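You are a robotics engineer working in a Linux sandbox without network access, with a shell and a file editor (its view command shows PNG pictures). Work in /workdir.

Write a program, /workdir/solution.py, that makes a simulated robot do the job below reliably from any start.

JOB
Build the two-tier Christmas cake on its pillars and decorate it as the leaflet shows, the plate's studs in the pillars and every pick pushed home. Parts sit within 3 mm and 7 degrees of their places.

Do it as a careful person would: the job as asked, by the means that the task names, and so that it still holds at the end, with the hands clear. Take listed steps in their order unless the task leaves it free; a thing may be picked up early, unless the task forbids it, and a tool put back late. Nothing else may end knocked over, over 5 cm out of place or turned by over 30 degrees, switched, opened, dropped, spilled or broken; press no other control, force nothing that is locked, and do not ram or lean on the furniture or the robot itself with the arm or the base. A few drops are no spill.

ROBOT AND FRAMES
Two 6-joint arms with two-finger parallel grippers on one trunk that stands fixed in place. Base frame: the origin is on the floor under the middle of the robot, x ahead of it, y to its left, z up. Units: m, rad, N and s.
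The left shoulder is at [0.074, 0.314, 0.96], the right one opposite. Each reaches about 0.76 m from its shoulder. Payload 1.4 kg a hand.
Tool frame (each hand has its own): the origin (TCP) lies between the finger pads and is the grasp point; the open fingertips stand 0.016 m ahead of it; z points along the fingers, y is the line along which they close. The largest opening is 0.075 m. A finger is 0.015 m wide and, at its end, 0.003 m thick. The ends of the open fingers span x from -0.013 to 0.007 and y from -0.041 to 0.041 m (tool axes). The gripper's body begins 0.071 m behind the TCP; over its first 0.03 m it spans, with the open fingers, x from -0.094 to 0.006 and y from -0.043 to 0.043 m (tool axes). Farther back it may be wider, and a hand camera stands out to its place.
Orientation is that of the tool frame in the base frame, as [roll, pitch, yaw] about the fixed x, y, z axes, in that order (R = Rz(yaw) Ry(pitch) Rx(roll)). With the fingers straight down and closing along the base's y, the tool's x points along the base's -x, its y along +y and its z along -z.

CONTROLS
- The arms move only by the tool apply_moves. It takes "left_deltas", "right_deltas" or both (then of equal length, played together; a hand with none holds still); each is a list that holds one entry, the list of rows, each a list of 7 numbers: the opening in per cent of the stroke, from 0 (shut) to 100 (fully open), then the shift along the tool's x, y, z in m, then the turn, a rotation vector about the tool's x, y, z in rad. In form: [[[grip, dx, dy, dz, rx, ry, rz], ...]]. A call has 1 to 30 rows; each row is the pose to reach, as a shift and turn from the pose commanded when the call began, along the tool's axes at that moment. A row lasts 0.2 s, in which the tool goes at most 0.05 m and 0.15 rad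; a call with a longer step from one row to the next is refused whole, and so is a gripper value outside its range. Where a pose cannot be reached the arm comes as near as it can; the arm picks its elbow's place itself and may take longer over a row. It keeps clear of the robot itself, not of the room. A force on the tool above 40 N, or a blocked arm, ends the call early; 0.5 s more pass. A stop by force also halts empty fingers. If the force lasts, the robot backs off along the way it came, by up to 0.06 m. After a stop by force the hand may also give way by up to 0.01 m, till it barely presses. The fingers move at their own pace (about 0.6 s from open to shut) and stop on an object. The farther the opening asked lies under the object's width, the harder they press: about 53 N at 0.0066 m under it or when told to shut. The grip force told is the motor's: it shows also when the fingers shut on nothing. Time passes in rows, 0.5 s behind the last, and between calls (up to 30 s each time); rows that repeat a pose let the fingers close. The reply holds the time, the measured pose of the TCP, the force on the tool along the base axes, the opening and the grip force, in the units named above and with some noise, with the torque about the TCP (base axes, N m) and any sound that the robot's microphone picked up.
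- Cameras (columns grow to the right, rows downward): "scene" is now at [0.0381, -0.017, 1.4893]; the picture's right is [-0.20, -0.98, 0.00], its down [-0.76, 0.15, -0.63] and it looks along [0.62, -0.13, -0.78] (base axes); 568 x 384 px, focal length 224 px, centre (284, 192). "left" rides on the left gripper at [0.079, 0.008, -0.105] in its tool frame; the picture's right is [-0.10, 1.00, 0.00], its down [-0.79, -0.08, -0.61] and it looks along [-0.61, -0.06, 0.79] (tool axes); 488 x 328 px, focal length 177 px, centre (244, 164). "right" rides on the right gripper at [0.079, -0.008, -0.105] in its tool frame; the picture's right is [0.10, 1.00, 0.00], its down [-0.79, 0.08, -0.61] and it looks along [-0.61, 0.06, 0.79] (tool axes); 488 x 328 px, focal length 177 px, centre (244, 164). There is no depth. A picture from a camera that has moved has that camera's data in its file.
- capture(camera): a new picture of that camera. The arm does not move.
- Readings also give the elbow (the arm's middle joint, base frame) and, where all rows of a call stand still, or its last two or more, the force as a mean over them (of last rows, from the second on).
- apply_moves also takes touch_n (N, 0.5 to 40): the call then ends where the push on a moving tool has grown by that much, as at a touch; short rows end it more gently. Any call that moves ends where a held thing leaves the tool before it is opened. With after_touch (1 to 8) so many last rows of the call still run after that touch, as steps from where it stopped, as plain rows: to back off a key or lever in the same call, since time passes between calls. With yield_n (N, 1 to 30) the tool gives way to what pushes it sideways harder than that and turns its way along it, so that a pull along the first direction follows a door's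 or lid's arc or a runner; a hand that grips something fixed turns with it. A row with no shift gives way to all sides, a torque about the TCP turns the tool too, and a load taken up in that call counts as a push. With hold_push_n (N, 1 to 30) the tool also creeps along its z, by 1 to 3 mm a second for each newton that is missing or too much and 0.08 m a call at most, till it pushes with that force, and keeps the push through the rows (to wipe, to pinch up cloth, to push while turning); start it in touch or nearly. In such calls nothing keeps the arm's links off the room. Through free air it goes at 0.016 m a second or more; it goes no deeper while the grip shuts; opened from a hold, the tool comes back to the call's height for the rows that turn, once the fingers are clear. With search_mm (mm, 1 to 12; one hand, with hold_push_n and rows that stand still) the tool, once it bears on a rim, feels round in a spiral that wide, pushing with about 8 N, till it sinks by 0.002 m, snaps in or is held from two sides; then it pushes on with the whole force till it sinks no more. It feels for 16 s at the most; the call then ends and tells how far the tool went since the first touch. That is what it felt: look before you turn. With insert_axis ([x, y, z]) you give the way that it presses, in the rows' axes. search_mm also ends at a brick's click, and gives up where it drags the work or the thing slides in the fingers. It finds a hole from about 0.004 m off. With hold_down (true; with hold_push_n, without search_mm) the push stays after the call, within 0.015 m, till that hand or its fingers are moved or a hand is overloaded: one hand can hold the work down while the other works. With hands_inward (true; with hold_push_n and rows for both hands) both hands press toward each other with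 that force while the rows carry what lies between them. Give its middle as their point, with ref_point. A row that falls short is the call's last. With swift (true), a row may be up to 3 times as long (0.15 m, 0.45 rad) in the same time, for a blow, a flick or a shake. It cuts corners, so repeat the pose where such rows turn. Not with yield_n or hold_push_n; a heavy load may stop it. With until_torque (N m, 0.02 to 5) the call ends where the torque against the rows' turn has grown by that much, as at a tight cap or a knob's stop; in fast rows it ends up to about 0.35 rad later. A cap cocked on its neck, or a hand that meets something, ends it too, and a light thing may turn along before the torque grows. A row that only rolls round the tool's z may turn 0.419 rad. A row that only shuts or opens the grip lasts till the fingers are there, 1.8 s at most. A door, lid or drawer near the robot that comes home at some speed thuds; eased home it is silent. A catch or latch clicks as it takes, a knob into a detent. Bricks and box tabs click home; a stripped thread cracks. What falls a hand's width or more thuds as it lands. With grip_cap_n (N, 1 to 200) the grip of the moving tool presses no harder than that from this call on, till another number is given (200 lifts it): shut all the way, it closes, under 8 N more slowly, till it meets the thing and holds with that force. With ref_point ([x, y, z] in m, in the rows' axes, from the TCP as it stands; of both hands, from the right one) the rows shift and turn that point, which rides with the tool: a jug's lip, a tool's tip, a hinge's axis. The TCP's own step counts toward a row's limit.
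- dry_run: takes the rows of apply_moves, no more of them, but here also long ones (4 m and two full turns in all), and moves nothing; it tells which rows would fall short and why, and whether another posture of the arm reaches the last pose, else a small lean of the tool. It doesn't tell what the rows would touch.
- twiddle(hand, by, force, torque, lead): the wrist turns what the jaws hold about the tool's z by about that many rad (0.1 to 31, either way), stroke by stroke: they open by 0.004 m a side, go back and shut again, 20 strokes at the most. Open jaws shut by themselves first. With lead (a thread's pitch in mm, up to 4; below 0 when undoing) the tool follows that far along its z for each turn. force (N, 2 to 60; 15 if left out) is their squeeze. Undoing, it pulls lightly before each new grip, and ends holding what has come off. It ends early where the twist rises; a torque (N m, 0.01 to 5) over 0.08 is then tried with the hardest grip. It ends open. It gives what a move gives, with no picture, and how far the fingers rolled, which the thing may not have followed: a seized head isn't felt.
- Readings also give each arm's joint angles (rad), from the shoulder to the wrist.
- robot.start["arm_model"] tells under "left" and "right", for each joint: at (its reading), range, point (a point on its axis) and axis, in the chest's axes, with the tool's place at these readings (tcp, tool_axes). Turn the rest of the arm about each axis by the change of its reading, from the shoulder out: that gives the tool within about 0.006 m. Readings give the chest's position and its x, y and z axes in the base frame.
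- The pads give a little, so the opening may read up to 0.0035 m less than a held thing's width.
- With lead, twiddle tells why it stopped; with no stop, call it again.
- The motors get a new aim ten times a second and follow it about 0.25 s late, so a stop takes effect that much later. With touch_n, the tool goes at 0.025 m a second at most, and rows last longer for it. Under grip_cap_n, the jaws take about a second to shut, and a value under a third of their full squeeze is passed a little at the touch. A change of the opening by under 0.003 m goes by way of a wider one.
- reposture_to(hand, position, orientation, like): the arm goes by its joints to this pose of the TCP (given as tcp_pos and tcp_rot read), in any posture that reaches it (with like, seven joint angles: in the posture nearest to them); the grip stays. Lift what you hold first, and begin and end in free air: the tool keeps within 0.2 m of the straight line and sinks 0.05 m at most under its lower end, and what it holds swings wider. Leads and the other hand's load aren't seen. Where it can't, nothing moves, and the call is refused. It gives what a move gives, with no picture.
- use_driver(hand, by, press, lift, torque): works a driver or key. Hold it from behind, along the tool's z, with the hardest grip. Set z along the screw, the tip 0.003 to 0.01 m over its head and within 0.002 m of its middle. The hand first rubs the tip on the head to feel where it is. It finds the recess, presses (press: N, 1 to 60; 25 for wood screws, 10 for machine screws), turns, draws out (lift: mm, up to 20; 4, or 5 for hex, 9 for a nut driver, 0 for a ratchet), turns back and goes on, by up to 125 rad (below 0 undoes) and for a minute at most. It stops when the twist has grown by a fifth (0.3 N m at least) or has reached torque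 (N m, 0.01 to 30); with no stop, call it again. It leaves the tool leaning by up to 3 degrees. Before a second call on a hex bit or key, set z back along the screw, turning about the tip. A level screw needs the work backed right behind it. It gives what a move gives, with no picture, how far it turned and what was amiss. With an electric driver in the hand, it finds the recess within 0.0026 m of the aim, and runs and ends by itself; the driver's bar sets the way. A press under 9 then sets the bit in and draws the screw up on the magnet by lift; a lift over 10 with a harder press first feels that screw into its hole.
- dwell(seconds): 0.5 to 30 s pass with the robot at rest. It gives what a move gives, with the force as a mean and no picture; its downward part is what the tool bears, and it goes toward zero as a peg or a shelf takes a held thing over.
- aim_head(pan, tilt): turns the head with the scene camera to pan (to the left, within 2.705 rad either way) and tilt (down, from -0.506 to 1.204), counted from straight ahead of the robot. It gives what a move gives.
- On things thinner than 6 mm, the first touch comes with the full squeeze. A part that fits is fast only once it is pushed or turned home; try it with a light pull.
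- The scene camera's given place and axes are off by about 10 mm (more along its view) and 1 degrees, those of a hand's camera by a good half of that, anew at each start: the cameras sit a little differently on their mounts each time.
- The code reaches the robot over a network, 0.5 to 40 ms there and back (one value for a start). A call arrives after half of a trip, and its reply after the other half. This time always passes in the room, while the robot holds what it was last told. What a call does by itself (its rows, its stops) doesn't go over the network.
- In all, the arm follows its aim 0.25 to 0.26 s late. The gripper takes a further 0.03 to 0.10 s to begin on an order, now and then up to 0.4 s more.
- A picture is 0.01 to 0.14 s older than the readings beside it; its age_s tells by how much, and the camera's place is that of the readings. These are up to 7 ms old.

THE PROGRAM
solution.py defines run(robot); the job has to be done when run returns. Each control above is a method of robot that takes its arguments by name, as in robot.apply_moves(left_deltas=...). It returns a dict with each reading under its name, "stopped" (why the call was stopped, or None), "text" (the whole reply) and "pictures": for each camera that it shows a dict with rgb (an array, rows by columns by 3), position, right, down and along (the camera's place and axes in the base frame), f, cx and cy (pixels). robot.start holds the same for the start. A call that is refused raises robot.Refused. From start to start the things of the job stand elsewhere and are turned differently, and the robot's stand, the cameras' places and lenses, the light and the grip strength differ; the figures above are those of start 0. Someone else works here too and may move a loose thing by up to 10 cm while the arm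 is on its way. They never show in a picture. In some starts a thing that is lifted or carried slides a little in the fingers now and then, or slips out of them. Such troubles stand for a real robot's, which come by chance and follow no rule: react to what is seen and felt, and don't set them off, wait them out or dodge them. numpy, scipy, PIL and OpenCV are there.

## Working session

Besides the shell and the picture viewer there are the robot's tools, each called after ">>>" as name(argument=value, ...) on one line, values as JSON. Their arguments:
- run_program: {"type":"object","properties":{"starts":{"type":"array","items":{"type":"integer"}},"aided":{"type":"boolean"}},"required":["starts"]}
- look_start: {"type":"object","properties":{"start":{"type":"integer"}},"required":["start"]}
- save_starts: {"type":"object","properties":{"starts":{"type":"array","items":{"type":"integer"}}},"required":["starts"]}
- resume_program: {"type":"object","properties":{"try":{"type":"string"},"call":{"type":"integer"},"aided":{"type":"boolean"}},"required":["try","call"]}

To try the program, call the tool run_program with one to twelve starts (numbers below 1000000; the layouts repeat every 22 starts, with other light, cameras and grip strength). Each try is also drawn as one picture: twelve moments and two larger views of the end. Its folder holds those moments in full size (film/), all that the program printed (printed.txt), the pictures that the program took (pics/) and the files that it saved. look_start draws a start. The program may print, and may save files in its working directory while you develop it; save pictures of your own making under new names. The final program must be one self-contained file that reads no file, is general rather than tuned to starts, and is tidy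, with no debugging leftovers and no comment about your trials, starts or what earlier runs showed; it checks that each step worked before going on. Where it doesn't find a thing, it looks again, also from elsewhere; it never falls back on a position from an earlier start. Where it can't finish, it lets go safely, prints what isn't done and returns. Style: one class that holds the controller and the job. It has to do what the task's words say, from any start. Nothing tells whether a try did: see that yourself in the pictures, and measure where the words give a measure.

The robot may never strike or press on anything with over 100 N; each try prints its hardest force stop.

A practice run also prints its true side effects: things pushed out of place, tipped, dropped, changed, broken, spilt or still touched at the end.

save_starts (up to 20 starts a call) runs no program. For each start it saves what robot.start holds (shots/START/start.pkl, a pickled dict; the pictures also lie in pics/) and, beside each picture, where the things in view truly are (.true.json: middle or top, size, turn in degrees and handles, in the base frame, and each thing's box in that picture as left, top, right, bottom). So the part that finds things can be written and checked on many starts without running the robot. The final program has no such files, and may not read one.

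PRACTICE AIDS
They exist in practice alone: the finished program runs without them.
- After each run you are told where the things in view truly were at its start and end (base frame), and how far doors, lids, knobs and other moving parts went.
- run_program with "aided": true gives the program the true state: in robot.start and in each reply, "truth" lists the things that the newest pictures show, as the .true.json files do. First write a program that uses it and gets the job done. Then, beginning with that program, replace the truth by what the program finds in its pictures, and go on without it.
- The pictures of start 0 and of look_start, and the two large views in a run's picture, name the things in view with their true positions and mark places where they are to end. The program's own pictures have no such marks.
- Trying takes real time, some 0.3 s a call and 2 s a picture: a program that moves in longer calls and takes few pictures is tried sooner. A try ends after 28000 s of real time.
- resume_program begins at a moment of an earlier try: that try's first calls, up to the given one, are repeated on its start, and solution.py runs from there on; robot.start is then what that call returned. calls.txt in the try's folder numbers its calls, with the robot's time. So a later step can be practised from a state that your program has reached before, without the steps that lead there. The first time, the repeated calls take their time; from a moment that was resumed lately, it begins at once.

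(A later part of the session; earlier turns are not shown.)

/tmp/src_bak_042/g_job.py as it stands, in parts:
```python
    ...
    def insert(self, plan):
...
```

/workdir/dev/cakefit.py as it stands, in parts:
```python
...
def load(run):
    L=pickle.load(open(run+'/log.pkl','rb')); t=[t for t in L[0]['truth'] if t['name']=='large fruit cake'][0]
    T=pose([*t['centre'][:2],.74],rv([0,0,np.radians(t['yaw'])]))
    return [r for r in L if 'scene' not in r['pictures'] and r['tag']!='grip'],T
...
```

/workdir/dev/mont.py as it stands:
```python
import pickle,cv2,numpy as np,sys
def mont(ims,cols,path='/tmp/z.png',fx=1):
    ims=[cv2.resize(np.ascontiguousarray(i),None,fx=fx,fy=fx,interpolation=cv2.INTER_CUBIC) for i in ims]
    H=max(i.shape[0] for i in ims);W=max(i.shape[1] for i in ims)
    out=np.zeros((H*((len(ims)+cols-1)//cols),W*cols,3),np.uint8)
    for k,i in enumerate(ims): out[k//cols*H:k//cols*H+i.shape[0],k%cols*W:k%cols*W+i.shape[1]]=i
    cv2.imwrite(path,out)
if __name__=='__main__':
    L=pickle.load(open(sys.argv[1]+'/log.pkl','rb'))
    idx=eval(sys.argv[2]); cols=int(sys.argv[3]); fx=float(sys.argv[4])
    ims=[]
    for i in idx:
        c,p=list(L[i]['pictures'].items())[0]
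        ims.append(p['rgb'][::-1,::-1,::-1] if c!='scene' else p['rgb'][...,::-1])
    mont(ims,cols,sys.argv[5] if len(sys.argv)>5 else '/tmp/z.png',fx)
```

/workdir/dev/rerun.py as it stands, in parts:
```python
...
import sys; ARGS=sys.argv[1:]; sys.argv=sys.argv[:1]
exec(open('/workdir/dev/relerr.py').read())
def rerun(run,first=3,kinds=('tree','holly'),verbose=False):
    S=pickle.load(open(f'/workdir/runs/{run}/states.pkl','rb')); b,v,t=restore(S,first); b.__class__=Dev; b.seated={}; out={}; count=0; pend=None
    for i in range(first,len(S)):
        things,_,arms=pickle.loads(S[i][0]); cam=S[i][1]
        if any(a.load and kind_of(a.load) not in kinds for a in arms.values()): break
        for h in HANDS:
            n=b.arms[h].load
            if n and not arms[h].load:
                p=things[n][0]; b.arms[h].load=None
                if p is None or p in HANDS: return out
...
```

>>> run_program(starts=[23,25,26,29,31,32,33,35,37,38,40,42], aided=true)

```text
start 23: the program ran to its end; ended at 904 s after 674 calls; force stops 0; side effects: none; picture: runs/043_start23/film.png
truly, at the start (base frame, m): large fruit cake middle [0.556, -0.041, 0.783], turned -65.0 degrees; cake pillar middle [0.571, 0.332, 0.817], turned -77.0 degrees; holly pick middle [0.429, 0.293, 0.773], turned -77.0 degrees; cake pillar middle [0.585, 0.273, 0.817], turned -77.0 degrees; holly pick middle [0.442, 0.236, 0.773], turned -37.0 degrees; cake pillar middle [0.598, 0.215, 0.817], turned -77.0 degrees; holly pick middle [0.454, 0.178, 0.773], turned 3.0 degrees; sugar fir tree middle [0.498, 0.284, 0.792], turned -77.0 degrees; separator plate middle [0.472, -0.405, 0.763], turned -70.0 degrees; small fruit cake middle [0.633, -0.276, 0.77], turned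 -95.0 degrees; snowflake topper middle [0.514, 0.216, 0.789], turned -77.0 degrees; pillar block middle [0.517, 0.257, 0.758], turned -77.0 degrees
truly, at the end (base frame, m): large fruit cake middle [0.556, -0.041, 0.783], turned -65.0 degrees; holly pick middle [0.496, -0.073, 0.824], turned -135.0 degrees; holly pick middle [0.564, 0.029, 0.824], turned -54.0 degrees; cake pillar middle [0.513, -0.011, 0.825], turned -106.0 degrees; separator plate middle [0.556, -0.042, 0.912], turned -64.0 degrees; small fruit cake middle [0.555, -0.042, 0.932], turned -88.0 degrees; snowflake topper middle [0.514, 0.216, 0.789], turned -77.0 degrees; pillar block middle [0.517, 0.257, 0.758], turned -77.0 degrees
Setback: the small cake is not seen where it should be.
Setback: the small cake cannot be found.
Setback: the small cake cannot be found.
Setback: the small cake cannot be found.

start 25: the program ran to its end; ended at 955 s after 730 calls; force stops 0; side effects: tc upper on the floor; picture: runs/043_start25/film.png
truly, at the start (base frame, m): large fruit cake middle [0.551, -0.042, 0.783], turned -107.0 degrees; cake pillar middle [0.598, 0.283, 0.817], turned -109.0 degrees; holly pick middle [0.458, 0.327, 0.773], turned -109.0 degrees; cake pillar middle [0.578, 0.226, 0.817], turned -109.0 degrees; holly pick middle [0.438, 0.272, 0.773], turned -69.0 degrees; cake pillar middle [0.559, 0.17, 0.817], turned -109.0 degrees; holly pick middle [0.417, 0.217, 0.773], turned -29.0 degrees; sugar fir tree middle [0.511, 0.282, 0.792], turned -109.0 degrees; separator plate middle [0.488, -0.303, 0.763], turned -106.0 degrees; small fruit cake middle [0.671, -0.292, 0.77], turned -128.0 degrees; snowflake topper middle [0.488, 0.215, 0.789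], turned -109.0 degrees; pillar block middle [0.512, 0.249, 0.758], turned -109.0 degrees
truly, at the end (base frame, m): large fruit cake middle [0.551, -0.042, 0.783], turned -107.0 degrees; cake pillar middle [0.539, 0.009, 0.825], turned -141.0 degrees; holly pick middle [0.488, -0.024, 0.824], turned -127.0 degrees; cake pillar middle [0.513, -0.077, 0.825], turned -137.0 degrees; holly pick middle [0.57, -0.108, 0.824], turned -68.0 degrees; separator plate middle [0.552, -0.042, 0.913], turned -107.0 degrees; small fruit cake middle [0.486, -0.534, 0.03], turned -15.0 degrees; snowflake topper middle [0.488, 0.215, 0.789], turned -109.0 degrees; pillar block middle [0.512, 0.249, 0.758], turned -109.0 degrees
Setback: the small cake is not seen where it should be.
Setback: the small cake cannot be found.
Setback: the small cake cannot be found.
Setback: the small cake cannot be found.

start 26: the program ran to its end; ended at 964 s after 738 calls; force stops 0; side effects: none; picture: runs/043_start26/film.png
truly, at the start (base frame, m): large fruit cake middle [0.539, -0.044, 0.783], turned -70.0 degrees; cake pillar middle [0.604, 0.307, 0.817], turned -87.0 degrees; holly pick middle [0.458, 0.295, 0.773], turned -87.0 degrees; cake pillar middle [0.607, 0.247, 0.817], turned -87.0 degrees; holly pick middle [0.46, 0.237, 0.773], turned -47.0 degrees; cake pillar middle [0.61, 0.187, 0.817], turned -87.0 degrees; holly pick middle [0.461, 0.178, 0.773], turned -7.0 degrees; sugar fir tree middle [0.524, 0.273, 0.792], turned -87.0 degrees; separator plate middle [0.541, -0.447, 0.763], turned -102.0 degrees; small fruit cake middle [0.679, -0.271, 0.77], turned -102.0 degrees; snowflake topper middle [0.527, 0.203, 0.789], turned -87.0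 degrees; pillar block middle [0.537, 0.243, 0.758], turned -87.0 degrees
truly, at the end (base frame, m): large fruit cake middle [0.539, -0.044, 0.783], turned -70.0 degrees; cake pillar middle [0.499, -0.011, 0.825], turned -131.0 degrees; holly pick middle [0.553, 0.025, 0.824], turned -59.0 degrees; holly pick middle [0.474, -0.065, 0.824], turned -11.0 degrees; separator plate middle [0.538, -0.045, 0.912], turned -70.0 degrees; small fruit cake middle [0.537, -0.045, 0.932], turned -94.0 degrees; snowflake topper middle [0.537, -0.045, 0.975], turned -127.0 degrees; pillar block middle [0.537, 0.243, 0.758], turned -87.0 degrees

start 29: the program ran to its end; ended at 332 s after 212 calls; force stops 0; side effects: none; picture: runs/043_start29/film.png
truly, at the start (base frame, m): large fruit cake middle [0.538, -0.015, 0.783], turned -97.0 degrees; cake pillar middle [0.598, 0.312, 0.817], turned -90.0 degrees; holly pick middle [0.451, 0.307, 0.773], turned -90.0 degrees; cake pillar middle [0.598, 0.252, 0.817], turned -90.0 degrees; holly pick middle [0.45, 0.249, 0.773], turned -50.0 degrees; cake pillar middle [0.598, 0.192, 0.817], turned -90.0 degrees; holly pick middle [0.448, 0.19, 0.773], turned -10.0 degrees; sugar fir tree middle [0.516, 0.282, 0.792], turned -90.0 degrees; separator plate middle [0.478, -0.338, 0.763], turned -85.0 degrees; small fruit cake middle [0.679, -0.235, 0.77], turned -55.0 degrees; snowflake topper middle [0.516, 0.212, 0.789], turned -90.0 degrees; pillar block middle [0.528, 0.252, 0.758], turned -90.0 degrees
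truly, at the end (base frame, m): large fruit cake middle [0.538, -0.015, 0.783], turned -97.0 degrees; cake pillar middle [0.598, 0.312, 0.817], turned -90.0 degrees; holly pick middle [0.379, 0.346, 0.748], turned -62.0 degrees; cake pillar middle [0.598, 0.252, 0.817], turned -90.0 degrees; holly pick middle [0.568, -0.077, 0.824], turned -65.0 degrees; cake pillar middle [0.598, 0.192, 0.817], turned -90.0 degrees; holly pick middle [0.449, 0.19, 0.773], turned -10.0 degrees; sugar fir tree middle [0.538, -0.015, 0.843], turned -126.0 degrees; separator plate middle [0.478, -0.338, 0.763], turned -85.0 degrees; small fruit cake middle [0.679, -0.235, 0.77], turned -55.0 degrees; snowflake topper middle [0.516, 0.212, 0.789], turned -90.0 degrees; pillar block middle [0.528, 0.252, 0.758], turned -90.0 degrees
Setback: the robot was stopped: stopped in row 22 (left hand): the held thing left the tool; the commanded pose is now the measured one.
Setback: the holly 1 is not seen where it should be.
Setback: the holly 1 is not seen where it should be.
Setback: the holly 1 is not seen where it should be.

start 31: the program ran to its end; ended at 918 s after 674 calls; force stops 0; side effects: none; picture: runs/043_start31/film.png
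truly, at the start (base frame, m): large fruit cake middle [0.575, -0.053, 0.783], turned -89.0 degrees; cake pillar middle [0.643, 0.268, 0.817], turned -102.0 degrees; holly pick middle [0.498, 0.294, 0.773], turned -102.0 degrees; cake pillar middle [0.63, 0.209, 0.817], turned -102.0 degrees; holly pick middle [0.485, 0.237, 0.773], turned -62.0 degrees; cake pillar middle [0.618, 0.15, 0.817], turned -102.0 degrees; holly pick middle [0.471, 0.18, 0.773], turned -22.0 degrees; sugar fir tree middle [0.556, 0.256, 0.792], turned -102.0 degrees; separator plate middle [0.531, -0.439, 0.763], turned -121.0 degrees; small fruit cake middle [0.664, -0.27, 0.77], turned -79.0 degrees; snowflake topper middle [0.542, 0.187, 0.789], turned -102.0 degrees
truly, at the end (base frame, m): large fruit cake middle [0.576, -0.054, 0.783], turned -88.0 degrees; cake pillar middle [0.551, -0.1, 0.825], turned -138.0 degrees; cake pillar middle [0.548, -0.01, 0.825], turned -118.0 degrees; holly pick middle [0.51, -0.055, 0.824], turned -68.0 degrees; separator plate middle [0.576, -0.055, 0.913], turned -88.0 degrees; small fruit cake middle [0.549, -0.313, 0.77], turned -123.0 degrees; snowflake topper middle [0.542, 0.187, 0.789], turned -102.0 degrees
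Setback: the small cake is not seen where it should be.
Setback: the small cake cannot be found.
Setback: the small cake cannot be found.
Setback: the small cake cannot be found.

start 32: the program ran to its end; ended at 963 s after 752 calls; force stops 0; side effects: none; picture: runs/043_start32/film.png
truly, at the start (base frame, m): large fruit cake middle [0.577, 0.008, 0.783], turned -103.0 degrees; cake pillar middle [0.595, 0.316, 0.817], turned -100.0 degrees; holly pick middle [0.449, 0.336, 0.773], turned -100.0 degrees; cake pillar middle [0.584, 0.256, 0.817], turned -100.0 degrees; holly pick middle [0.438, 0.279, 0.773], turned -60.0 degrees; cake pillar middle [0.574, 0.197, 0.817], turned -100.0 degrees; holly pick middle [0.426, 0.221, 0.773], turned -20.0 degrees; sugar fir tree middle [0.509, 0.3, 0.792], turned -100.0 degrees; separator plate middle [0.477, -0.314, 0.763], turned -91.0 degrees; small fruit cake middle [0.64, -0.24, 0.77], turned -78.0 degrees; snowflake topper middle [0.497, 0.231, 0.789], turned -100.0 degrees; pillar block middle [0.515, 0.269, 0.758], turned -100.0 degrees
truly, at the end (base frame, m): large fruit cake middle [0.576, 0.008, 0.783], turned -103.0 degrees; cake pillar middle [0.541, -0.03, 0.825], turned -139.0 degrees; cake pillar middle [0.56, 0.058, 0.825], turned -126.0 degrees; holly pick middle [0.511, 0.025, 0.824], turned -64.0 degrees; separator plate middle [0.576, 0.007, 0.912], turned -103.0 degrees; small fruit cake middle [0.48, -0.148, 0.77], turned -2.0 degrees; snowflake topper middle [0.497, 0.231, 0.789], turned -100.0 degrees; pillar block middle [0.515, 0.268, 0.758], turned -100.0 degrees
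Setback: the small cake is not seen where it should be.
Setback: the small cake cannot be found.
Setback: the small cake cannot be found.
Setback: the small cake cannot be found.

start 33: the program ran to its end; ended at 117 s after 58 calls; force stops 0; side effects: none; picture: runs/043_start33/film.png
truly, at the start (base frame, m): large fruit cake middle [0.543, -0.044, 0.783], turned -97.0 degrees; cake pillar middle [0.574, 0.332, 0.817], turned -62.0 degrees; holly pick middle [0.446, 0.259, 0.773], turned -62.0 degrees; cake pillar middle [0.602, 0.279, 0.817], turned -62.0 degrees; holly pick middle [0.473, 0.207, 0.773], turned -22.0 degrees; cake pillar middle [0.63, 0.226, 0.817], turned -62.0 degrees; holly pick middle [0.499, 0.154, 0.773], turned 18.0 degrees; sugar fir tree middle [0.515, 0.267, 0.792], turned -62.0 degrees; separator plate middle [0.525, -0.454, 0.763], turned -108.0 degrees; small fruit cake middle [0.674, -0.285, 0.77], turned -89.0 degrees; snowflake topper middle [0.548, 0.205, 0.789], turned -62.0 degrees; pillar block middle [0.54, 0.246, 0.758], turned -62.0 degrees
truly, at the end (base frame, m): large fruit cake middle [0.543, -0.044, 0.783], turned -97.0 degrees; cake pillar middle [0.574, 0.332, 0.817], turned -62.0 degrees; holly pick middle [0.446, 0.258, 0.773], turned -58.0 degrees; cake pillar middle [0.602, 0.279, 0.817], turned -62.0 degrees; holly pick middle [0.473, 0.207, 0.773], turned -22.0 degrees; cake pillar middle [0.63, 0.226, 0.817], turned -62.0 degrees; holly pick middle [0.499, 0.154, 0.773], turned 18.0 degrees; sugar fir tree middle [0.465, 0.282, 0.789], turned -154.0 degrees; separator plate middle [0.525, -0.454, 0.763], turned -108.0 degrees; small fruit cake middle [0.674, -0.285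, 0.77], turned -89.0 degrees; snowflake topper middle [0.548, 0.205, 0.789], turned -62.0 degrees; pillar block middle [0.54, 0.246, 0.758], turned -62.0 degrees; two-tier fruitcake leaflet middle [0.871, 0.086, 0.873], turned -80.0 degrees
Setback: the robot was stopped: stopped in row 16 (left hand): the held thing left the tool; the commanded pose is now the measured one.
Setback: the tree is not seen where it should be.
Setback: the tree is not seen where it should be.
Setback: the tree is not seen where it should be.

start 35: the program ran to its end; ended at 993 s after 733 calls; force stops 0; side effects: tc upper broken; picture: runs/043_start35/film.png
truly, at the start (base frame, m): large fruit cake middle [0.627, 0.015, 0.783], turned -112.0 degrees; cake pillar middle [0.578, 0.348, 0.817], turned -90.0 degrees; holly pick middle [0.431, 0.344, 0.773], turned -90.0 degrees; cake pillar middle [0.578, 0.288, 0.817], turned -90.0 degrees; holly pick middle [0.431, 0.286, 0.773], turned -50.0 degrees; cake pillar middle [0.578, 0.228, 0.817], turned -90.0 degrees; holly pick middle [0.429, 0.227, 0.773], turned -10.0 degrees; sugar fir tree middle [0.496, 0.319, 0.792], turned -90.0 degrees; separator plate middle [0.476, -0.385, 0.763], turned -55.0 degrees; small fruit cake middle [0.661, -0.222, 0.77], turned -98.0 degrees; snowflake topper middle [0.496, 0.249, 0.789], turned -90.0 degrees
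truly, at the end (base frame, m): large fruit cake middle [0.627, 0.015, 0.783], turned -112.0 degrees; cake pillar middle [0.62, 0.066, 0.825], turned -124.0 degrees; holly pick middle [0.64, -0.055, 0.824], turned -111.0 degrees; cake pillar middle [0.675, -0.005, 0.825], turned -123.0 degrees; cake pillar middle [0.586, -0.017, 0.825], turned -117.0 degrees; holly pick middle [0.563, 0.044, 0.824], turned -2.0 degrees; sugar fir tree middle [0.627, 0.015, 0.843], turned -117.0 degrees; separator plate middle [0.627, 0.016, 0.913], turned 7.0 degrees; small fruit cake middle [0.454, -0.235, 0.764], turned -79.0 degrees; snowflake topper middle [0.496, 0.249, 0.789], turned -90.0 degrees; pillar block middle [0.508, 0.289, 0.758], turned -90.0 degrees
Setback: the small cake is not seen where it should be.
Setback: the small cake cannot be found.
Setback: the small cake is not seen where it should be.
Setback: the small cake is not seen where it should be.

start 37: the program ran to its end; ended at 895 s after 651 calls; force stops 0; side effects: none; picture: runs/043_start37/film.png
truly, at the start (base frame, m): large fruit cake middle [0.55, -0.026, 0.783], turned -102.0 degrees; cake pillar middle [0.616, 0.293, 0.817], turned -89.0 degrees; holly pick middle [0.469, 0.284, 0.773], turned -89.0 degrees; cake pillar middle [0.617, 0.233, 0.817], turned -89.0 degrees; holly pick middle [0.47, 0.226, 0.773], turned -49.0 degrees; cake pillar middle [0.619, 0.173, 0.817], turned -89.0 degrees; holly pick middle [0.469, 0.167, 0.773], turned -9.0 degrees; sugar fir tree middle [0.535, 0.261, 0.792], turned -89.0 degrees; separator plate middle [0.528, -0.431, 0.763], turned -91.0 degrees; small fruit cake middle [0.693, -0.277, 0.77], turned -116.0 degrees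; snowflake topper middle [0.536, 0.191, 0.789], turned -89.0 degrees
truly, at the end (base frame, m): large fruit cake middle [0.551, -0.025, 0.783], turned -103.0 degrees; cake pillar middle [0.516, -0.064, 0.825], turned -123.0 degrees; holly pick middle [0.486, -0.009, 0.824], turned -63.0 degrees; cake pillar middle [0.535, 0.024, 0.825], turned -109.0 degrees; separator plate middle [0.552, -0.025, 0.912], turned -103.0 degrees; small fruit cake middle [0.419, -0.096, 0.787], turned 94.0 degrees; snowflake topper middle [0.536, 0.191, 0.789], turned -89.0 degrees
Setback: the small cake is not seen where it should be.
Setback: the small cake cannot be found.
Setback: the small cake cannot be found.
Setback: the small cake cannot be found.

start 38: the program ran to its end; ended at 968 s after 738 calls; force stops 0; side effects: none; picture: runs/043_start38/film.png
truly, at the start (base frame, m): large fruit cake middle [0.541, -0.041, 0.783], turned -78.0 degrees; cake pillar middle [0.606, 0.299, 0.817], turned -93.0 degrees; holly pick middle [0.459, 0.301, 0.773], turned -93.0 degrees; cake pillar middle [0.603, 0.239, 0.817], turned -93.0 degrees; holly pick middle [0.455, 0.243, 0.773], turned -53.0 degrees; cake pillar middle [0.6, 0.179, 0.817], turned -93.0 degrees; holly pick middle [0.451, 0.184, 0.773], turned -13.0 degrees; sugar fir tree middle [0.523, 0.273, 0.792], turned -93.0 degrees; separator plate middle [0.473, -0.371, 0.763], turned -79.0 degrees; small fruit cake middle [0.698, -0.271, 0.77], turned -109.0 degrees; snowflake topper middle [0.519, 0.203, 0.789], turned -93.0 degrees; pillar block middle [0.533, 0.242, 0.758], turned -93.0 degrees
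truly, at the end (base frame, m): large fruit cake middle [0.542, -0.041, 0.783], turned -78.0 degrees; cake pillar middle [0.507, -0.003, 0.825], turned -112.0 degrees; cake pillar middle [0.526, -0.091, 0.825], turned -134.0 degrees; holly pick middle [0.475, -0.053, 0.823], turned -18.0 degrees; separator plate middle [0.541, -0.041, 0.912], turned -78.0 degrees; small fruit cake middle [0.541, -0.04, 0.932], turned -120.0 degrees; snowflake topper middle [0.52, 0.203, 0.789], turned -93.0 degrees; pillar block middle [0.533, 0.242, 0.758], turned -93.0 degrees
Setback: the small cake is not seen where it should be.
Setback: the small cake cannot be found.
Setback: the small cake cannot be found.
Setback: the small cake cannot be found.

start 40: the program ran to its end; ended at 121 s after 53 calls; force stops 0; side effects: tc fir on the floor; picture: runs/043_start40/film.png
truly, at the start (base frame, m): large fruit cake middle [0.594, -0.033, 0.783], turned -99.0 degrees; cake pillar middle [0.597, 0.286, 0.817], turned -108.0 degrees; holly pick middle [0.456, 0.328, 0.773], turned -108.0 degrees; cake pillar middle [0.578, 0.229, 0.817], turned -108.0 degrees; holly pick middle [0.437, 0.273, 0.773], turned -68.0 degrees; cake pillar middle [0.559, 0.172, 0.817], turned -108.0 degrees; holly pick middle [0.417, 0.217, 0.773], turned -28.0 degrees; sugar fir tree middle [0.51, 0.284, 0.792], turned -108.0 degrees; separator plate middle [0.528, -0.443, 0.763], turned -76.0 degrees; small fruit cake middle [0.65, -0.253, 0.77], turned -93.0 degrees; snowflake topper middle [0.488, 0.217, 0.789], turned -108.0 degrees; pillar block middle [0.512, 0.251, 0.758], turned -108.0 degrees
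truly, at the end (base frame, m): large fruit cake middle [0.594, -0.033, 0.783], turned -99.0 degrees; cake pillar middle [0.597, 0.286, 0.817], turned -108.0 degrees; holly pick middle [0.456, 0.328, 0.773], turned -108.0 degrees; cake pillar middle [0.578, 0.229, 0.817], turned -108.0 degrees; holly pick middle [0.438, 0.273, 0.773], turned -71.0 degrees; cake pillar middle [0.559, 0.173, 0.817], turned -108.0 degrees; holly pick middle [0.416, 0.217, 0.773], turned -27.0 degrees; sugar fir tree middle [0.484, 0.194, 0.013], turned 80.0 degrees; separator plate middle [0.528, -0.443, 0.763], turned -76.0 degrees; small fruit cake middle [0.65, -0.253, 0.77], turned -93.0 degrees; snowflake topper middle [0.488, 0.217, 0.789], turned -108.0 degrees; pillar block middle [0.512, 0.251, 0.758], turned -108.0 degrees
Setback: the robot was stopped: stopped in row 14 (left hand): the held thing left the tool; the commanded pose is now the measured one.
Setback: the tree is not seen where it should be.
Setback: the tree is not seen where it should be.
Setback: the tree is not seen where it should be.

start 42: the program ran to its end; ended at 1007 s after 750 calls; force stops 0; side effects: none; picture: runs/043_start42/film.png
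truly, at the start (base frame, m): large fruit cake middle [0.617, -0.016, 0.783], turned -94.0 degrees; cake pillar middle [0.623, 0.281, 0.817], turned -120.0 degrees; holly pick middle [0.493, 0.349, 0.773], turned -120.0 degrees; cake pillar middle [0.593, 0.229, 0.817], turned -120.0 degrees; holly pick middle [0.463, 0.299, 0.773], turned -80.0 degrees; cake pillar middle [0.563, 0.176, 0.817], turned -120.0 degrees; holly pick middle [0.432, 0.249, 0.773], turned -40.0 degrees; sugar fir tree middle [0.537, 0.295, 0.792], turned -120.0 degrees; separator plate middle [0.564, -0.409, 0.763], turned -91.0 degrees; small fruit cake middle [0.532, -0.236, 0.77], turned -124.0 degrees; snowflake topper middle [0.502, 0.235, 0.789], turned -120.0 degrees; pillar block middle [0.532, 0.263, 0.758], turned -120.0 degrees
truly, at the end (base frame, m): large fruit cake middle [0.617, -0.016, 0.783], turned -94.0 degrees; cake pillar middle [0.588, -0.059, 0.825], turned -153.0 degrees; holly pick middle [0.548, -0.014, 0.824], turned 176.0 degrees; cake pillar middle [0.594, 0.031, 0.825], turned -132.0 degrees; separator plate middle [0.617, -0.016, 0.912], turned -93.0 degrees; small fruit cake middle [0.617, -0.015, 0.932], turned -133.0 degrees; snowflake topper middle [0.616, -0.016, 0.975], turned -120.0 degrees; pillar block middle [0.532, 0.263, 0.758], turned -120.0 degrees
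Setback: the pillar 1 is not home.
```

```bash
cd /workdir; python3 dev/ins.py 043 | cut -c1-260 | grep -v '^[0-9]* #[0-9]* [a-z0-9 ]* [lr][0-9]* w[0-9.]*\( [0-9.]*/[0-9.]*\)\{0,2\} [0-9.]*/-[0-9.]*([^)]*) [0-9.]*/-[0-9.]*([^)]*)\( [0-9.]*/-[0-9.]*([^)]*)\)\? => [^!]*$'
```

```text
23 #156 plate r35 w10.9 0.3/5.6 0.6/-3.1(1N,1°) 0.9/-5.3(0N,1°) 0.4/-10.3(2N,1°) => 0.1,-0.2,-0.0 0.5,0.6 z0.913 0° !!#193 in hands small cake is not seen !!#193 small cake is not seen !!#196 small cake cannot be found !!#200 small cake cannot be found !!#204 
25 #110 pillar 2 l55 w20.2 4.5/1.6 2.8/-2.3(1N,1°) 0.5/-7.0(0N,1°) 0.6/-74.0(3N,0°) 1.1/-72.8(6N,1°) 1.6/-73.0(7N,1°) => 0.2,0.1,0.2 0.5,-0.5 z0.825 0°
25 #134 pillar 3 l45 w20.4 2.5/3.6 0.7/4.6 1.2/-5.8(1N,0°) 1.0/-73.8(2N,0°) 1.2/-71.6(8N,0°) 1.3/-73.2(11N,1°) => -0.6,-0.1,0.3 0.1,0.1 z0.825 0°
25 #158 pillar 1 l40 w19.9 1.6/6.2 0.6/-5.8(2N,0°) 0.9/-73.8(4N,1°) 1.1/-73.9(7N,1°) 0.5/-74.0(7N,1°) => -0.1,0.2,0.1 0.2,-0.0 z0.825 0°
25 #180 plate r35 w11.0 0.2/7.6 0.4/-3.6(1N,0°) 0.8/-10.5(4N,0°) => 0.1,0.9,0.1 -0.0,0.6 z0.912 0° !!#215 in hands small cake is not seen !!#215 small cake is not seen !!#218 small cake cannot be found !!#222 small cake cannot be found !!#226 small cake cannot
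26 #125 pillar 3 l50 w20.0 0.6/5.9 1.4/-2.7(0N,0°) 1.2/-8.1(-1N,0°) 0.1/-74.0(1N,0°) 0.2/-74.5(2N,0°) => -0.4,-0.3,0.2 0.2,-0.2 z0.825 0°
29 #51 holly 1 l30 w18.6 !!#65 robot was stopped: stopped in row 22 (left hand): held thing !!#68 holly 1 is not seen !!#71 holly 1 is not seen !!#74 holly 1 is not seen
31 #121 pillar 1 l55 w20.2 1.7/4.1 0.6/-7.9(0N,0°) 1.6/-68.9(0N,0°) 0.9/-71.1(4N,0°) 1.2/-74.4(10N,1°) => -0.5,-0.2,0.4 0.5,-0.2 z0.825 0°
31 #143 pillar 2 l45 w20.4 1.3/5.4 0.3/-4.1(1N,0°) 1.0/-74.1(2N,0°) 0.4/-72.6(6N,0°) 1.2/-72.5(10N,1°) => -0.4,0.2,-0.2 -0.5,-0.4 z0.825 0°
31 #166 plate r40 w10.9 0.1/7.0 0.4/-5.3(0N,1°) 1.1/-10.0(1N,1°) => 0.8,-0.6,-0.1 0.0,0.4 z0.913 0° !!#198 in hands small cake is not seen !!#198 small cake is not seen !!#201 small cake cannot be found !!#205 small cake cannot be found !!#209 small cake canno
32 #3 tree l35 w26.6 4.6/0.6 1.2/2.2 0.5/-7.1(-0N,0°) 0.4/-18.6(1N,0°) 0.2/-19.0(1N,0°) 0.8/-19.6(2N,0°) => 0.1,0.7,0.7 0.7,0.1 z0.843 0°
32 #129 pillar 1 l40 w20.2 1.8/7.1 0.3/-5.3(0N,0°) 1.9/-74.0(4N,0°) 2.1/-72.1(6N,1°) 1.3/-68.0(8N,1°) => -0.6,0.9,0.6 1.2,0.1 z0.825 0°
32 #151 pillar 2 l35 w19.8 2.0/4.8 0.9/3.3 2.9/-1.4(2N,4°) 3.4/-1.4(4N,4°) 1.2/4.4 3.3/-1.5(-1N,5°) 3.9/-1.4(3N,5°) 4.8/5.4 0.3/-8.2(0N,2°) 0.5/-75.0(2N,1°) => -0.2,0.8,0.3 0.1,0.2 z0.825 0°
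32 #191 plate r45 w11.2 0.7/5.0 0.6/-4.3(-0N,1°) 1.8/-10.5(3N,0°) => 1.2,0.5,-0.0 0.1,0.2 z0.913 0° !!#225 in hands small cake is not seen !!#225 small cake is not seen !!#228 small cake cannot be found !!#232 small cake cannot be found !!#236 small cake canno
33 #3 tree l35 !!#10 robot was stopped: stopped in row 16 (left hand): held thing !!#13 tree is not seen !!#16 tree is not seen !!#19 tree is not seen
35 #145 pillar 1 l50 w20.2 2.4/5.3 1.5/0.4 1.4/-2.8(1N,0°) 2.1/-1.8(-1N,0°) 0.4/3.6 0.5/-3.5(-0N,0°) 1.1/-75.1(1N,0°) => -0.5,0.7,-0.7 -0.0,0.1 z0.825 0°
35 #177 plate r55 w11.1 1.9/-8.4(-1N,0°) 1.5/-9.4(-1N,1°) 1.4/-10.2(3N,0°) => 0.3,0.9,0.1 -0.1,-0.0 z0.913 0° !!#210 in hands small cake is not seen !!#210 small cake is not seen !!#213 small cake cannot be found !!#219 small cake is not seen !!#224 small cake
37 #3 tree l35 w27.8 1.4/-0.0 0.3/-8.3(-1N,1°) 0.2/-19.1(0N,1°) 0.7/-19.6(2N,1°) => -0.4,0.4,0.7 0.6,-0.3 z0.843 0°
37 #47 holly 1 l40 w18.6 1.6/6.1 0.9/-5.3(1N,0°) 0.4/-19.0(2N,1°) 1.0/-18.9(2N,1°) 1.1/-19.0(3N,1°) => 0.1,0.5,0.6 0.2,0.4 z0.824 0°
37 #157 plate r35 w11.0 0.9/6.7 0.5/-3.0(1N,1°) 0.5/-6.4(-2N,1°) 2.1/-9.9(0N,1°) => 1.6,-0.2,0.1 0.1,0.3 z0.912 0° !!#191 in hands small cake is not seen !!#191 small cake is not seen !!#194 small cake cannot be found !!#198 small cake cannot be found !!#202 s
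38 #3 tree l30 w28.9 1.0/3.4 2.7/-1.2(1N,1°) 1.1/1.6 0.4/-7.0(-1N,1°) 0.3/-19.7(1N,0°) => -0.1,0.2,0.2 0.3,-0.0 z0.843 0°
38 #112 pillar 3 l50 w20.3 0.2/6.0 0.2/-6.6(0N,0°) 2.1/-74.0(1N,0°) 2.1/-73.7(3N,0°) 2.9/-72.2(3N,1°) => 0.6,0.2,-0.5 1.0,-0.2 z0.825 0°
38 #155 pillar 1 l30 w20.3 0.8/4.5 1.7/-3.5(0N,1°) 0.5/-74.0(1N,0°) 1.1/-72.0(1N,0°) 0.2/-67.3(8N,1°) => 0.1,0.4,1.2 0.2,0.0 z0.825 0°
38 #178 plate r30 w11.1 0.9/4.3 1.5/-5.7(0N,1°) 1.6/-8.7(3N,1°) 2.1/-9.7(5N,0°) => 1.2,-0.6,0.6 0.4,0.8 z0.912 0° !!#214 in hands small cake is not seen !!#214 small cake is not seen !!#217 small cake cannot be found !!#221 small cake cannot be found !!#225 sm
40 #3 tree l45 w25.9 !!#9 robot was stopped: stopped in row 14 (left hand): held thing !!#12 tree is not seen !!#15 tree is not seen !!#18 tree is not seen
42 #121 pillar 1 l50 w20.2 2.0/5.7 1.6/-3.7(1N,3°) 3.0/-64.2(2N,1°) 1.8/-74.1(1N,1°) 2.4/-68.8(3N,0°) => -0.5,0.1,6.5 -0.1,0.1 z0.825 0° !!#143 pillar 1 is not home
42 #143 pillar 1 r45 1.1/-75.1(-0N,0°) => -0.1,0.1,-0.5 0.2,0.1 z0.825 0°
```

```bash
cd /workdir; for s in 23 25 31 32 35 37 38; do echo "--- $s"; grep -n -A200 'checkpoint small' runs/043_start$s/log.txt | grep -v steer | grep -E 'held|TROUBLE|SOUND|STOP|released|high|plan|dragged' | cut -d- -f2- | sed -e 's/ | est.*//' | cut -c1-190 | head -14; done
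```

```text
--- 23
#177 c593 == plan [456.0 -260.0 740.0] 0.0 1.0 732.8
#179 c607 == dragged [456.0 -260.0 740.0] true [0.455, -0.258, 0.77] tilt 0 yaw -95.0
#179 c607 == plan [453.3 -259.2 740.0] 0.0 0.7 779.9
#179 c607 == high [453.3 -219.2 927.9] 56.0 0.0 0.0 end 56.0 0.0 1.0
#185 c622 held [-99.9 -219.2 -136.0] [-3.4 0.1 -0.1] [13.1 -2.8 -35.1 -2.4 -0.6 -2.3] span 77.7 true [0.459, -0.259, 0.791] tilt 4 yaw -92.0
#187 c625 held [-99.0 -176.4 53.6] [0.1 0.8 -2.1] [12.8 -1.8 -37.0 -0.8 0.1 -3.3] span 75.6 true [0.458, -0.218, 0.981] tilt 0 yaw -93.0
#189 c628 held [-0.9 -3.8 52.3] [-4.3 10.7 -5.0] [9.1 -5.5 -43.2 -5.9 10.6 -4.4] span 75.5 true [0.556, -0.043, 0.98] tilt 13 yaw -92.0
#193 c637 == TROUBLE in hands the small cake is not seen where it should be
#193 c645 == TROUBLE the small cake is not seen where it should be 860.7
#196 c658 == TROUBLE the small cake cannot be found 891.4
#200 c666 == TROUBLE the small cake cannot be found 897.9
#204 c674 == TROUBLE the small cake cannot be found 904.4
--- 25
#201 c654 == plan [427.0 -230.0 740.0] 0.0 1.1 781.3
#203 c670 == dragged [427.0 -230.0 740.0] true [0.43, -0.229, 0.77] tilt 0 yaw -127.0
#203 c670 == plan [423.2 -234.2 740.3] 0.0 0.7 838.4
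#203 c670 == high [423.2 -234.2 927.6] 56.0 0.0 0.0 end 56.0 0.0 1.0
#209 c686 held [-121.6 -191.7 -136.8] [-2.6 1.4 -3.5] [12.0 -0.2 -36.1 0.6 1.0 -2.2] span 75.6 true [0.433, -0.231, 0.79] tilt 3 yaw -132.0
#211 c689 held [-120.1 -190.8 53.3] [-1.3 -0.1 -4.0] [12.4 0.1 -38.8 0.2 0.1 -3.1] span 74.8 true [0.432, -0.231, 0.98] tilt 2 yaw -132.0
c690 == SOUND ['heard: thud, thud']
#215 c694 == TROUBLE in hands the small cake is not seen where it should be
#215 c702 == TROUBLE the small cake is not seen where it should be 915.1
#218 c714 == TROUBLE the small cake cannot be found 942.0
#222 c722 == TROUBLE the small cake cannot be found 948.6
#226 c730 == TROUBLE the small cake cannot be found 955.3
--- 31
#186 c601 == plan [460.0 -230.0 740.0] 0.0 1.0 753.1
#188 c617 == dragged [460.0 -230.0 740.0] true [0.453, -0.227, 0.77] tilt 0 yaw -79.0
#188 c617 == plan [455.1 -232.8 740.1] 0.0 0.7 808.2
#188 c617 == high [455.1 -232.8 927.5] 59.0 -10.0 0.0 end 59.0 0.0 1.0
#194 c633 held [-123.7 -171.7 -138.3] [-2.3 -0.5 -2.7] [13.3 1.8 -35.8 2.7 -1.0 -1.9] span 76.6 true [0.457, -0.227, 0.789] tilt 2 yaw -85.0
c634 == SOUND ['heard: thud']
#198 c638 == TROUBLE in hands the small cake is not seen where it should be
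#198 c645 == TROUBLE the small cake is not seen where it should be 873.8
#201 c658 == TROUBLE the small cake cannot be found 903.7
#205 c666 == TROUBLE the small cake cannot be found 910.8
#209 c674 == TROUBLE the small cake cannot be found 917.9
--- 32
#211 c677 == plan [469.0 -200.0 740.0] 0.0 1.0 798.4
#213 c691 == dragged [469.0 -200.0 740.0] true [0.457, -0.219, 0.77] tilt 0 yaw -75.0
#213 c691 == plan [466.1 -199.5 740.0] 0.0 0.7 845.4
#213 c691 == high [466.1 -199.5 928.2] 56.0 0.0 0.0 end 56.0 0.0 1.0
#219 c706 held [-107.8 -236.0 -138.0] [-3.1 1.3 -2.3] [12.6 -1.5 -34.4 -0.5 0.4 -1.6] span 77.7 true [0.461, -0.22, 0.79] tilt 3 yaw -72.0
#221 c709 held [-105.0 -232.0 53.6] [1.0 1.4 -3.7] [11.9 -1.2 -35.9 -0.3 1.3 -3.2] span 76.0 true [0.464, -0.218, 0.981] tilt 2 yaw -72.0
c710 == SOUND ['heard: thud']
#225 c714 == TROUBLE in hands the small cake is not seen where it should be
#225 c723 == TROUBLE the small cake is not seen where it should be 918.2
#228 c736 == TROUBLE the small cake cannot be found 948.7
#232 c744 == TROUBLE the small cake cannot be found 955.9
#236 c752 == TROUBLE the small cake cannot be found 962.9
--- 35
#198 c659 == plan [469.0 -230.0 740.0] 0.0 1.0 821.2
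#200 c672 == dragged [469.0 -230.0 740.0] true [0.457, -0.236, 0.77] tilt 0 yaw -98.0
#200 c672 == plan [463.9 -230.8 739.9] 0.0 0.7 862.2
#200 c672 == high [463.9 -230.8 927.5] 63.5 -10.0 0.0 end 71.0 0.0 1.2
#206 c686 held [-168.7 -254.1 -137.4] [-3.5 0.6 0.1] [13.1 -1.3 -35.0 -0.7 -0.5 -0.7] span 77.5 true [0.46, -0.236, 0.79] tilt 3 yaw -96.0
#210 c691 == TROUBLE in hands the small cake is not seen where it should be
#210 c699 == TROUBLE the small cake is not seen where it should be 921.3
#213 c712 == TROUBLE the small cake cannot be found 951.1
#216 c718 == plan [455.2 -230.1 740.1] 0.0 0.7 956.4
#216 c718 == high [455.2 -230.1 927.3] 63.5 -10.0 0.0 end 71.0 0.0 1.2
#219 c722 == TROUBLE the small cake is not seen where it should be 968.8
#221 c729 == plan [455.0 -229.9 739.9] 0.0 0.7 980.2
#221 c729 == high [455.0 -229.9 927.3] 63.5 -10.0 0.0 end 71.0 0.0 1.2
#224 c733 == TROUBLE the small cake is not seen where it should be 992.3
--- 37
#179 c579 == plan [423.0 -230.0 740.0] 0.0 1.1 734.7
#181 c594 == dragged [423.0 -230.0 740.0] true [0.421, -0.227, 0.77] tilt 0 yaw -112.0
#181 c594 == plan [420.4 -229.9 740.0] 0.0 0.7 787.2
#181 c594 == high [420.4 -229.9 927.9] 56.0 0.0 0.0 end 56.0 0.0 1.0
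#187 c609 held [-134.6 -199.5 -137.7] [-1.1 1.8 -3.1] [11.8 0.4 -34.9 1.1 1.0 -2.4] span 76.4 true [0.423, -0.226, 0.79] tilt 2 yaw -112.0
c610 == SOUND ['heard: thud']
#191 c614 == TROUBLE in hands the small cake is not seen where it should be
#191 c622 == TROUBLE the small cake is not seen where it should be 849.9
#194 c635 == TROUBLE the small cake cannot be found 880.0
#198 c643 == TROUBLE the small cake cannot be found 887.4
#202 c651 == TROUBLE the small cake cannot be found 894.9
--- 38
#200 c661 == plan [427.0 -230.0 740.0] 0.0 1.1 789.4
#202 c677 == dragged [427.0 -230.0 740.0] true [0.428, -0.241, 0.77] tilt 0 yaw -107.0
#202 c677 == plan [423.6 -232.6 740.1] 0.0 0.7 845.9
#202 c677 == high [423.6 -232.6 927.7] 56.0 0.0 0.0 end 56.0 0.0 1.0
#208 c693 held [-109.5 -203.4 -136.0] [-2.9 1.1 -2.4] [12.9 -0.5 -34.5 -2.2 0.6 -1.0] span 75.6 true [0.432, -0.24, 0.791] tilt 3 yaw -110.0
#210 c696 held [-106.4 -198.4 54.6] [4.7 1.2 -4.0] [12.7 0.9 -36.7 -1.2 0.9 -2.5] span 74.4 true [0.433, -0.24, 0.983] tilt 4 yaw -110.0
#214 c701 == TROUBLE in hands the small cake is not seen where it should be
#214 c709 == TROUBLE the small cake is not seen where it should be 924.5
#217 c722 == TROUBLE the small cake cannot be found 955.1
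#221 c730 == TROUBLE the small cake cannot be found 961.7
#225 c738 == TROUBLE the small cake cannot be found 968.2
```

```bash
cd /workdir; for s in 33 40; do echo --- $s; cat runs/043_start$s/log.txt | cut -c1-220 | head -12; sed -n 1,200p runs/043_start$s/calls.txt | cut -c1-160 | sed -n 24,36p; done; ls runs/043_start33 runs/043_start33/film
```

```text
--- 33
#3 c8 checkpoint tree
#3 c8 == tree left tilt 35 cost 1.03 32.2
#7 c23 at grasp [-1.9 0.0 -0.1 -0.2 -0.1 -0.1]
#8 c27 at grasp [1.5 -0.2 1.5 -0.0 0.1 -0.0]
#9 c31 at grasp [1.2 -0.3 1.5 0.1 0.1 0.1]
c34 == STOPPED stopped in row 16 (left hand): the held thing left the tool; the commanded pose is now the measured one
#10 c34 == TROUBLE the robot was stopped: stopped in row 16 (left hand): the held thing left the tool; the commanded pose is now the measured one 65.3
#10 c34 checkpoint trouble34
#10 c35 == LOST tree true [0.465, 0.282, 0.789] tilt 102 yaw -154.0 | est 0.5167 0.2669 0.8243 lean 0.8 yaw -61
#13 c46 == TROUBLE the tree is not seen where it should be 94.1
#13 c46 checkpoint trouble46
#16 c52 == TROUBLE the tree is not seen where it should be 105.2
24 53.3 s apply_moves
25 54.0 s apply_moves
26 54.7 s apply_moves
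27 54.7 s capture
28 55.9 s apply_moves
29 56.6 s apply_moves
30 57.4 s apply_moves
31 57.4 s capture
32 61.2 s apply_moves
33 61.2 s capture
34 65.3 s apply_moves
35 67.4 s apply_moves
36 68.7 s apply_moves
--- 40
#3 c8 checkpoint tree
#3 c8 == tree left tilt 45 cost 1.14 30.3
#7 c24 at grasp [-0.9 1.2 -0.1 0.2 0.1 0.3]
#9 c28 in hand 25.9 [0.5 -2.4 -0.9 -0.4 -0.2 2.7] true [0.508, 0.284, 0.824] tilt 0 yaw -108.0 | est 0.5034 0.2847 0.8246 lean 0.7 yaw -104
c30 == STOPPED stopped in row 14 (left hand): the held thing left the tool; the commanded pose is now the measured one
c30 == SOUND ['heard: thud, thud, thud']
#9 c30 == TROUBLE the robot was stopped: stopped in row 14 (left hand): the held thing left the tool; the commanded pose is now the measured one 74.9
#9 c30 checkpoint trouble30
#9 c31 == LOST tree true [0.484, 0.194, 0.013] tilt 102 yaw 80.0 | est 0.5040 0.2840 0.9723 lean 0.8 yaw -104
#12 c41 == TROUBLE the tree is not seen where it should be 98.5
#12 c41 checkpoint trouble41
#15 c47 == TROUBLE the tree is not seen where it should be 109.5
24 56.0 s capture
25 60.1 s apply_moves
26 60.1 s capture
27 64.5 s apply_moves
28 64.6 s capture
29 71.7 s apply_moves
30 74.9 s apply_moves
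31 77.0 s apply_moves
32 78.4 s apply_moves
33 81.4 s apply_moves
34 84.3 s apply_moves
35 91.7 s apply_moves
36 92.8 s apply_moves
runs/043_start33:
calls.txt
ck_tree.pkl
ck_trouble34.pkl
ck_trouble46.pkl
ck_trouble52.pkl
ck_trouble58.pkl
film
film.png
fits.txt
log.txt
pics
printed.txt
solution.py
states.pkl

runs/043_start33/film:
00_0s.png
01_10s.png
02_25s.png
03_40s.png
04_52s.png
05_65s.png
06_72s.png
07_88s.png
08_95s.png
09_101s.png
10_110s.png
11_117s.png
```

View /workdir/runs/043_start40/film.png

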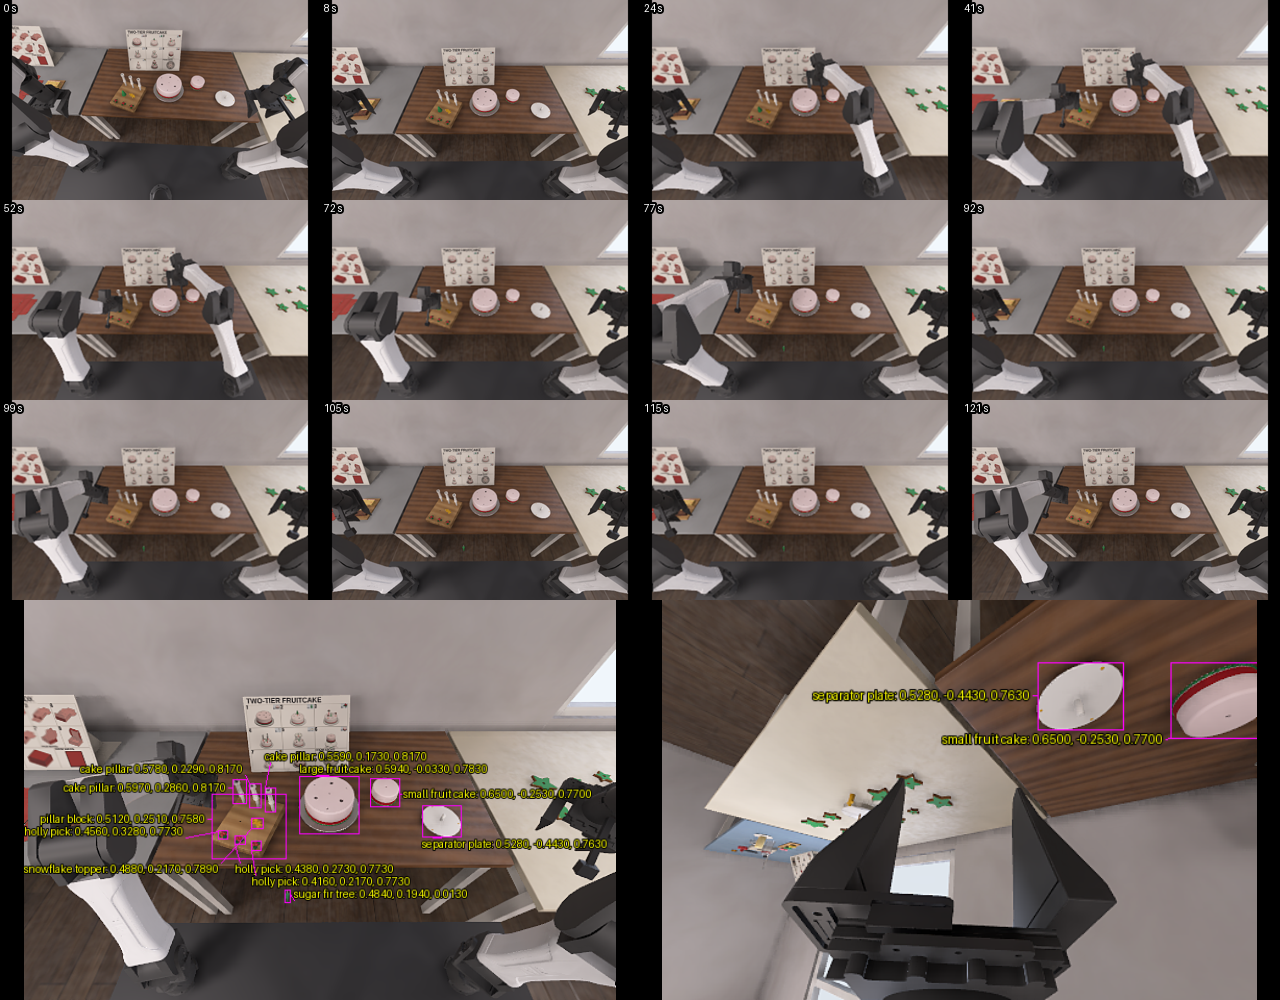

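```bash
cd /workdir; cat > /tmp/raw.py <<'EOF'
import sys,pickle,cv2,numpy as np
sys.path.insert(0,'/workdir/dev')
from mont import mont
from types import SimpleNamespace as Record
ims=[]; cols=int(sys.argv[1]); half=int(sys.argv[2])
for a in sys.argv[3:]:
    run,idx=a.split(':'); S=pickle.load(open(f'/workdir/runs/{run}/states.pkl','rb'))
    for i in eval(idx+','):
        _,c,p,t=S[i]; im=(255*(p['rgb']/255)**.8)[...,::-1].astype('u1'); arms=pickle.loads(S[i][0])[2]
        if c!='scene': im=im[::-1,::-1]
        im=np.ascontiguousarray(im)
        if half: im=cv2.resize(cv2.getRectSubPix(im,(2*half,2*half),(im.shape[1]/2,im.shape[0]/2)),(380,380),interpolation=cv2.INTER_CUBIC)
        else: im=cv2.resize(im,(610,410),interpolation=cv2.INTER_CUBIC)
        cv2.putText(im,f'{run[-2:]} #{i} {c[0]} '+('%.1f'%(arms[c].opening*1e3) if c!='scene' else ''),(5,20),0,.6,(0,255,255),2); ims.append(im)
mont(ims,cols)
EOF
python3 /tmp/raw.py 4 55 043_start33:8,9 043_start40:7,8 043_start29:60,62,63,64; grep -E '^#(5[0-9]|6[0-5]) ' runs/043_start29/log.txt | cut -c1-200
python3 - <<'EOF'
import pickle,glob
from types import SimpleNamespace as Record
for s in (23,25,26,29,31,32,35,37,38,42):
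    S=pickle.load(open(f'/workdir/runs/043_start{s}/states.pkl','rb')); o={}
    for st,c,p,t in S:
        for h,a in pickle.loads(st)[2].items():
            if a.load and c==h: o.setdefault(a.load,[]).append('%.1f'%(a.opening*1e3))
    print(s,' '.join(o['tree']), '|', ' '.join(o.get('holly 3',[])))
EOF
```

```text
#51 c152 == holly 2 [0.0 0.0 0.0 -0.7 -0.0 0.4] true [0.568, -0.077, 0.824] tilt 0 yaw -65.0 | est 0.5623 -0.0770 0.8247 lean 0.7 yaw -66
#51 c152 == holly 1 left tilt 30 cost 1.13 219.4
#59 c176 at grasp [-1.4 0.4 -1.6 -0.1 -0.5 -0.1]
#61 c181 at grasp [-0.6 0.3 -0.2 -0.1 -0.4 -0.1]
#65 c187 in hand 18.6 [-0.1 -1.8 -0.2 -0.4 0.4 1.1] true [0.45, 0.307, 0.807] tilt 1 yaw -90.0 | est 0.4434 0.3087 0.8069 lean 0.4 yaw -89
#65 c190 == TROUBLE the robot was stopped: stopped in row 22 (left hand): the held thing left the tool; the commanded pose is now the measured one 287.1
#65 c190 checkpoint trouble190
#65 c191 == LOST holly 1 true [0.449, 0.19, 0.773] tilt 0 yaw -10.0 | est 0.5395 0.1750 0.9309 lean 0.2 yaw -105
23 28.1 28.1 28.1 28.1 28.1 28.1 27.7 27.7 | 18.8 18.8 18.8 18.8 18.8 18.8 18.8
25 25.9 25.9 25.9 25.9 25.9 25.9 25.9 25.9 | 18.7 18.7 18.7 18.7 18.7 18.7 18.7
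26 27.8 27.8 27.5 27.5 27.5 27.5 27.3 27.3 27.3 | 18.6 18.6 18.6 18.6 18.6 18.6 18.6
29 28.3 28.3 27.2 27.2 27.2 27.2 27.2 27.2 | 
31 26.3 26.3 26.3 26.3 26.3 26.3 26.3 | 18.5 18.5 18.5 18.5 18.5 18.5 18.5 18.5
32 26.6 26.6 26.6 26.6 26.6 26.6 26.6 26.6 26.3 26.3 | 18.7 18.7 18.7 18.7 18.7 18.7 18.7
35 26.0 26.0 25.9 25.9 25.9 25.9 25.9 | 18.7 18.7 18.7 18.7 18.7 18.7 18.7 18.7
37 27.8 27.8 27.5 27.5 27.5 27.0 27.0 27.0 | 18.6 18.6 18.6 18.6 18.6 18.6 18.6
38 28.9 28.9 28.9 28.9 28.9 28.9 28.9 28.9 28.9 28.9 28.9 | 18.6 18.6 18.6 18.6 18.6 18.6 18.6 18.6
42 26.0 26.0 25.8 25.8 25.8 25.8 25.8 | 18.5 18.5 18.5 18.5 18.5 18.5 18.5 18.5
```

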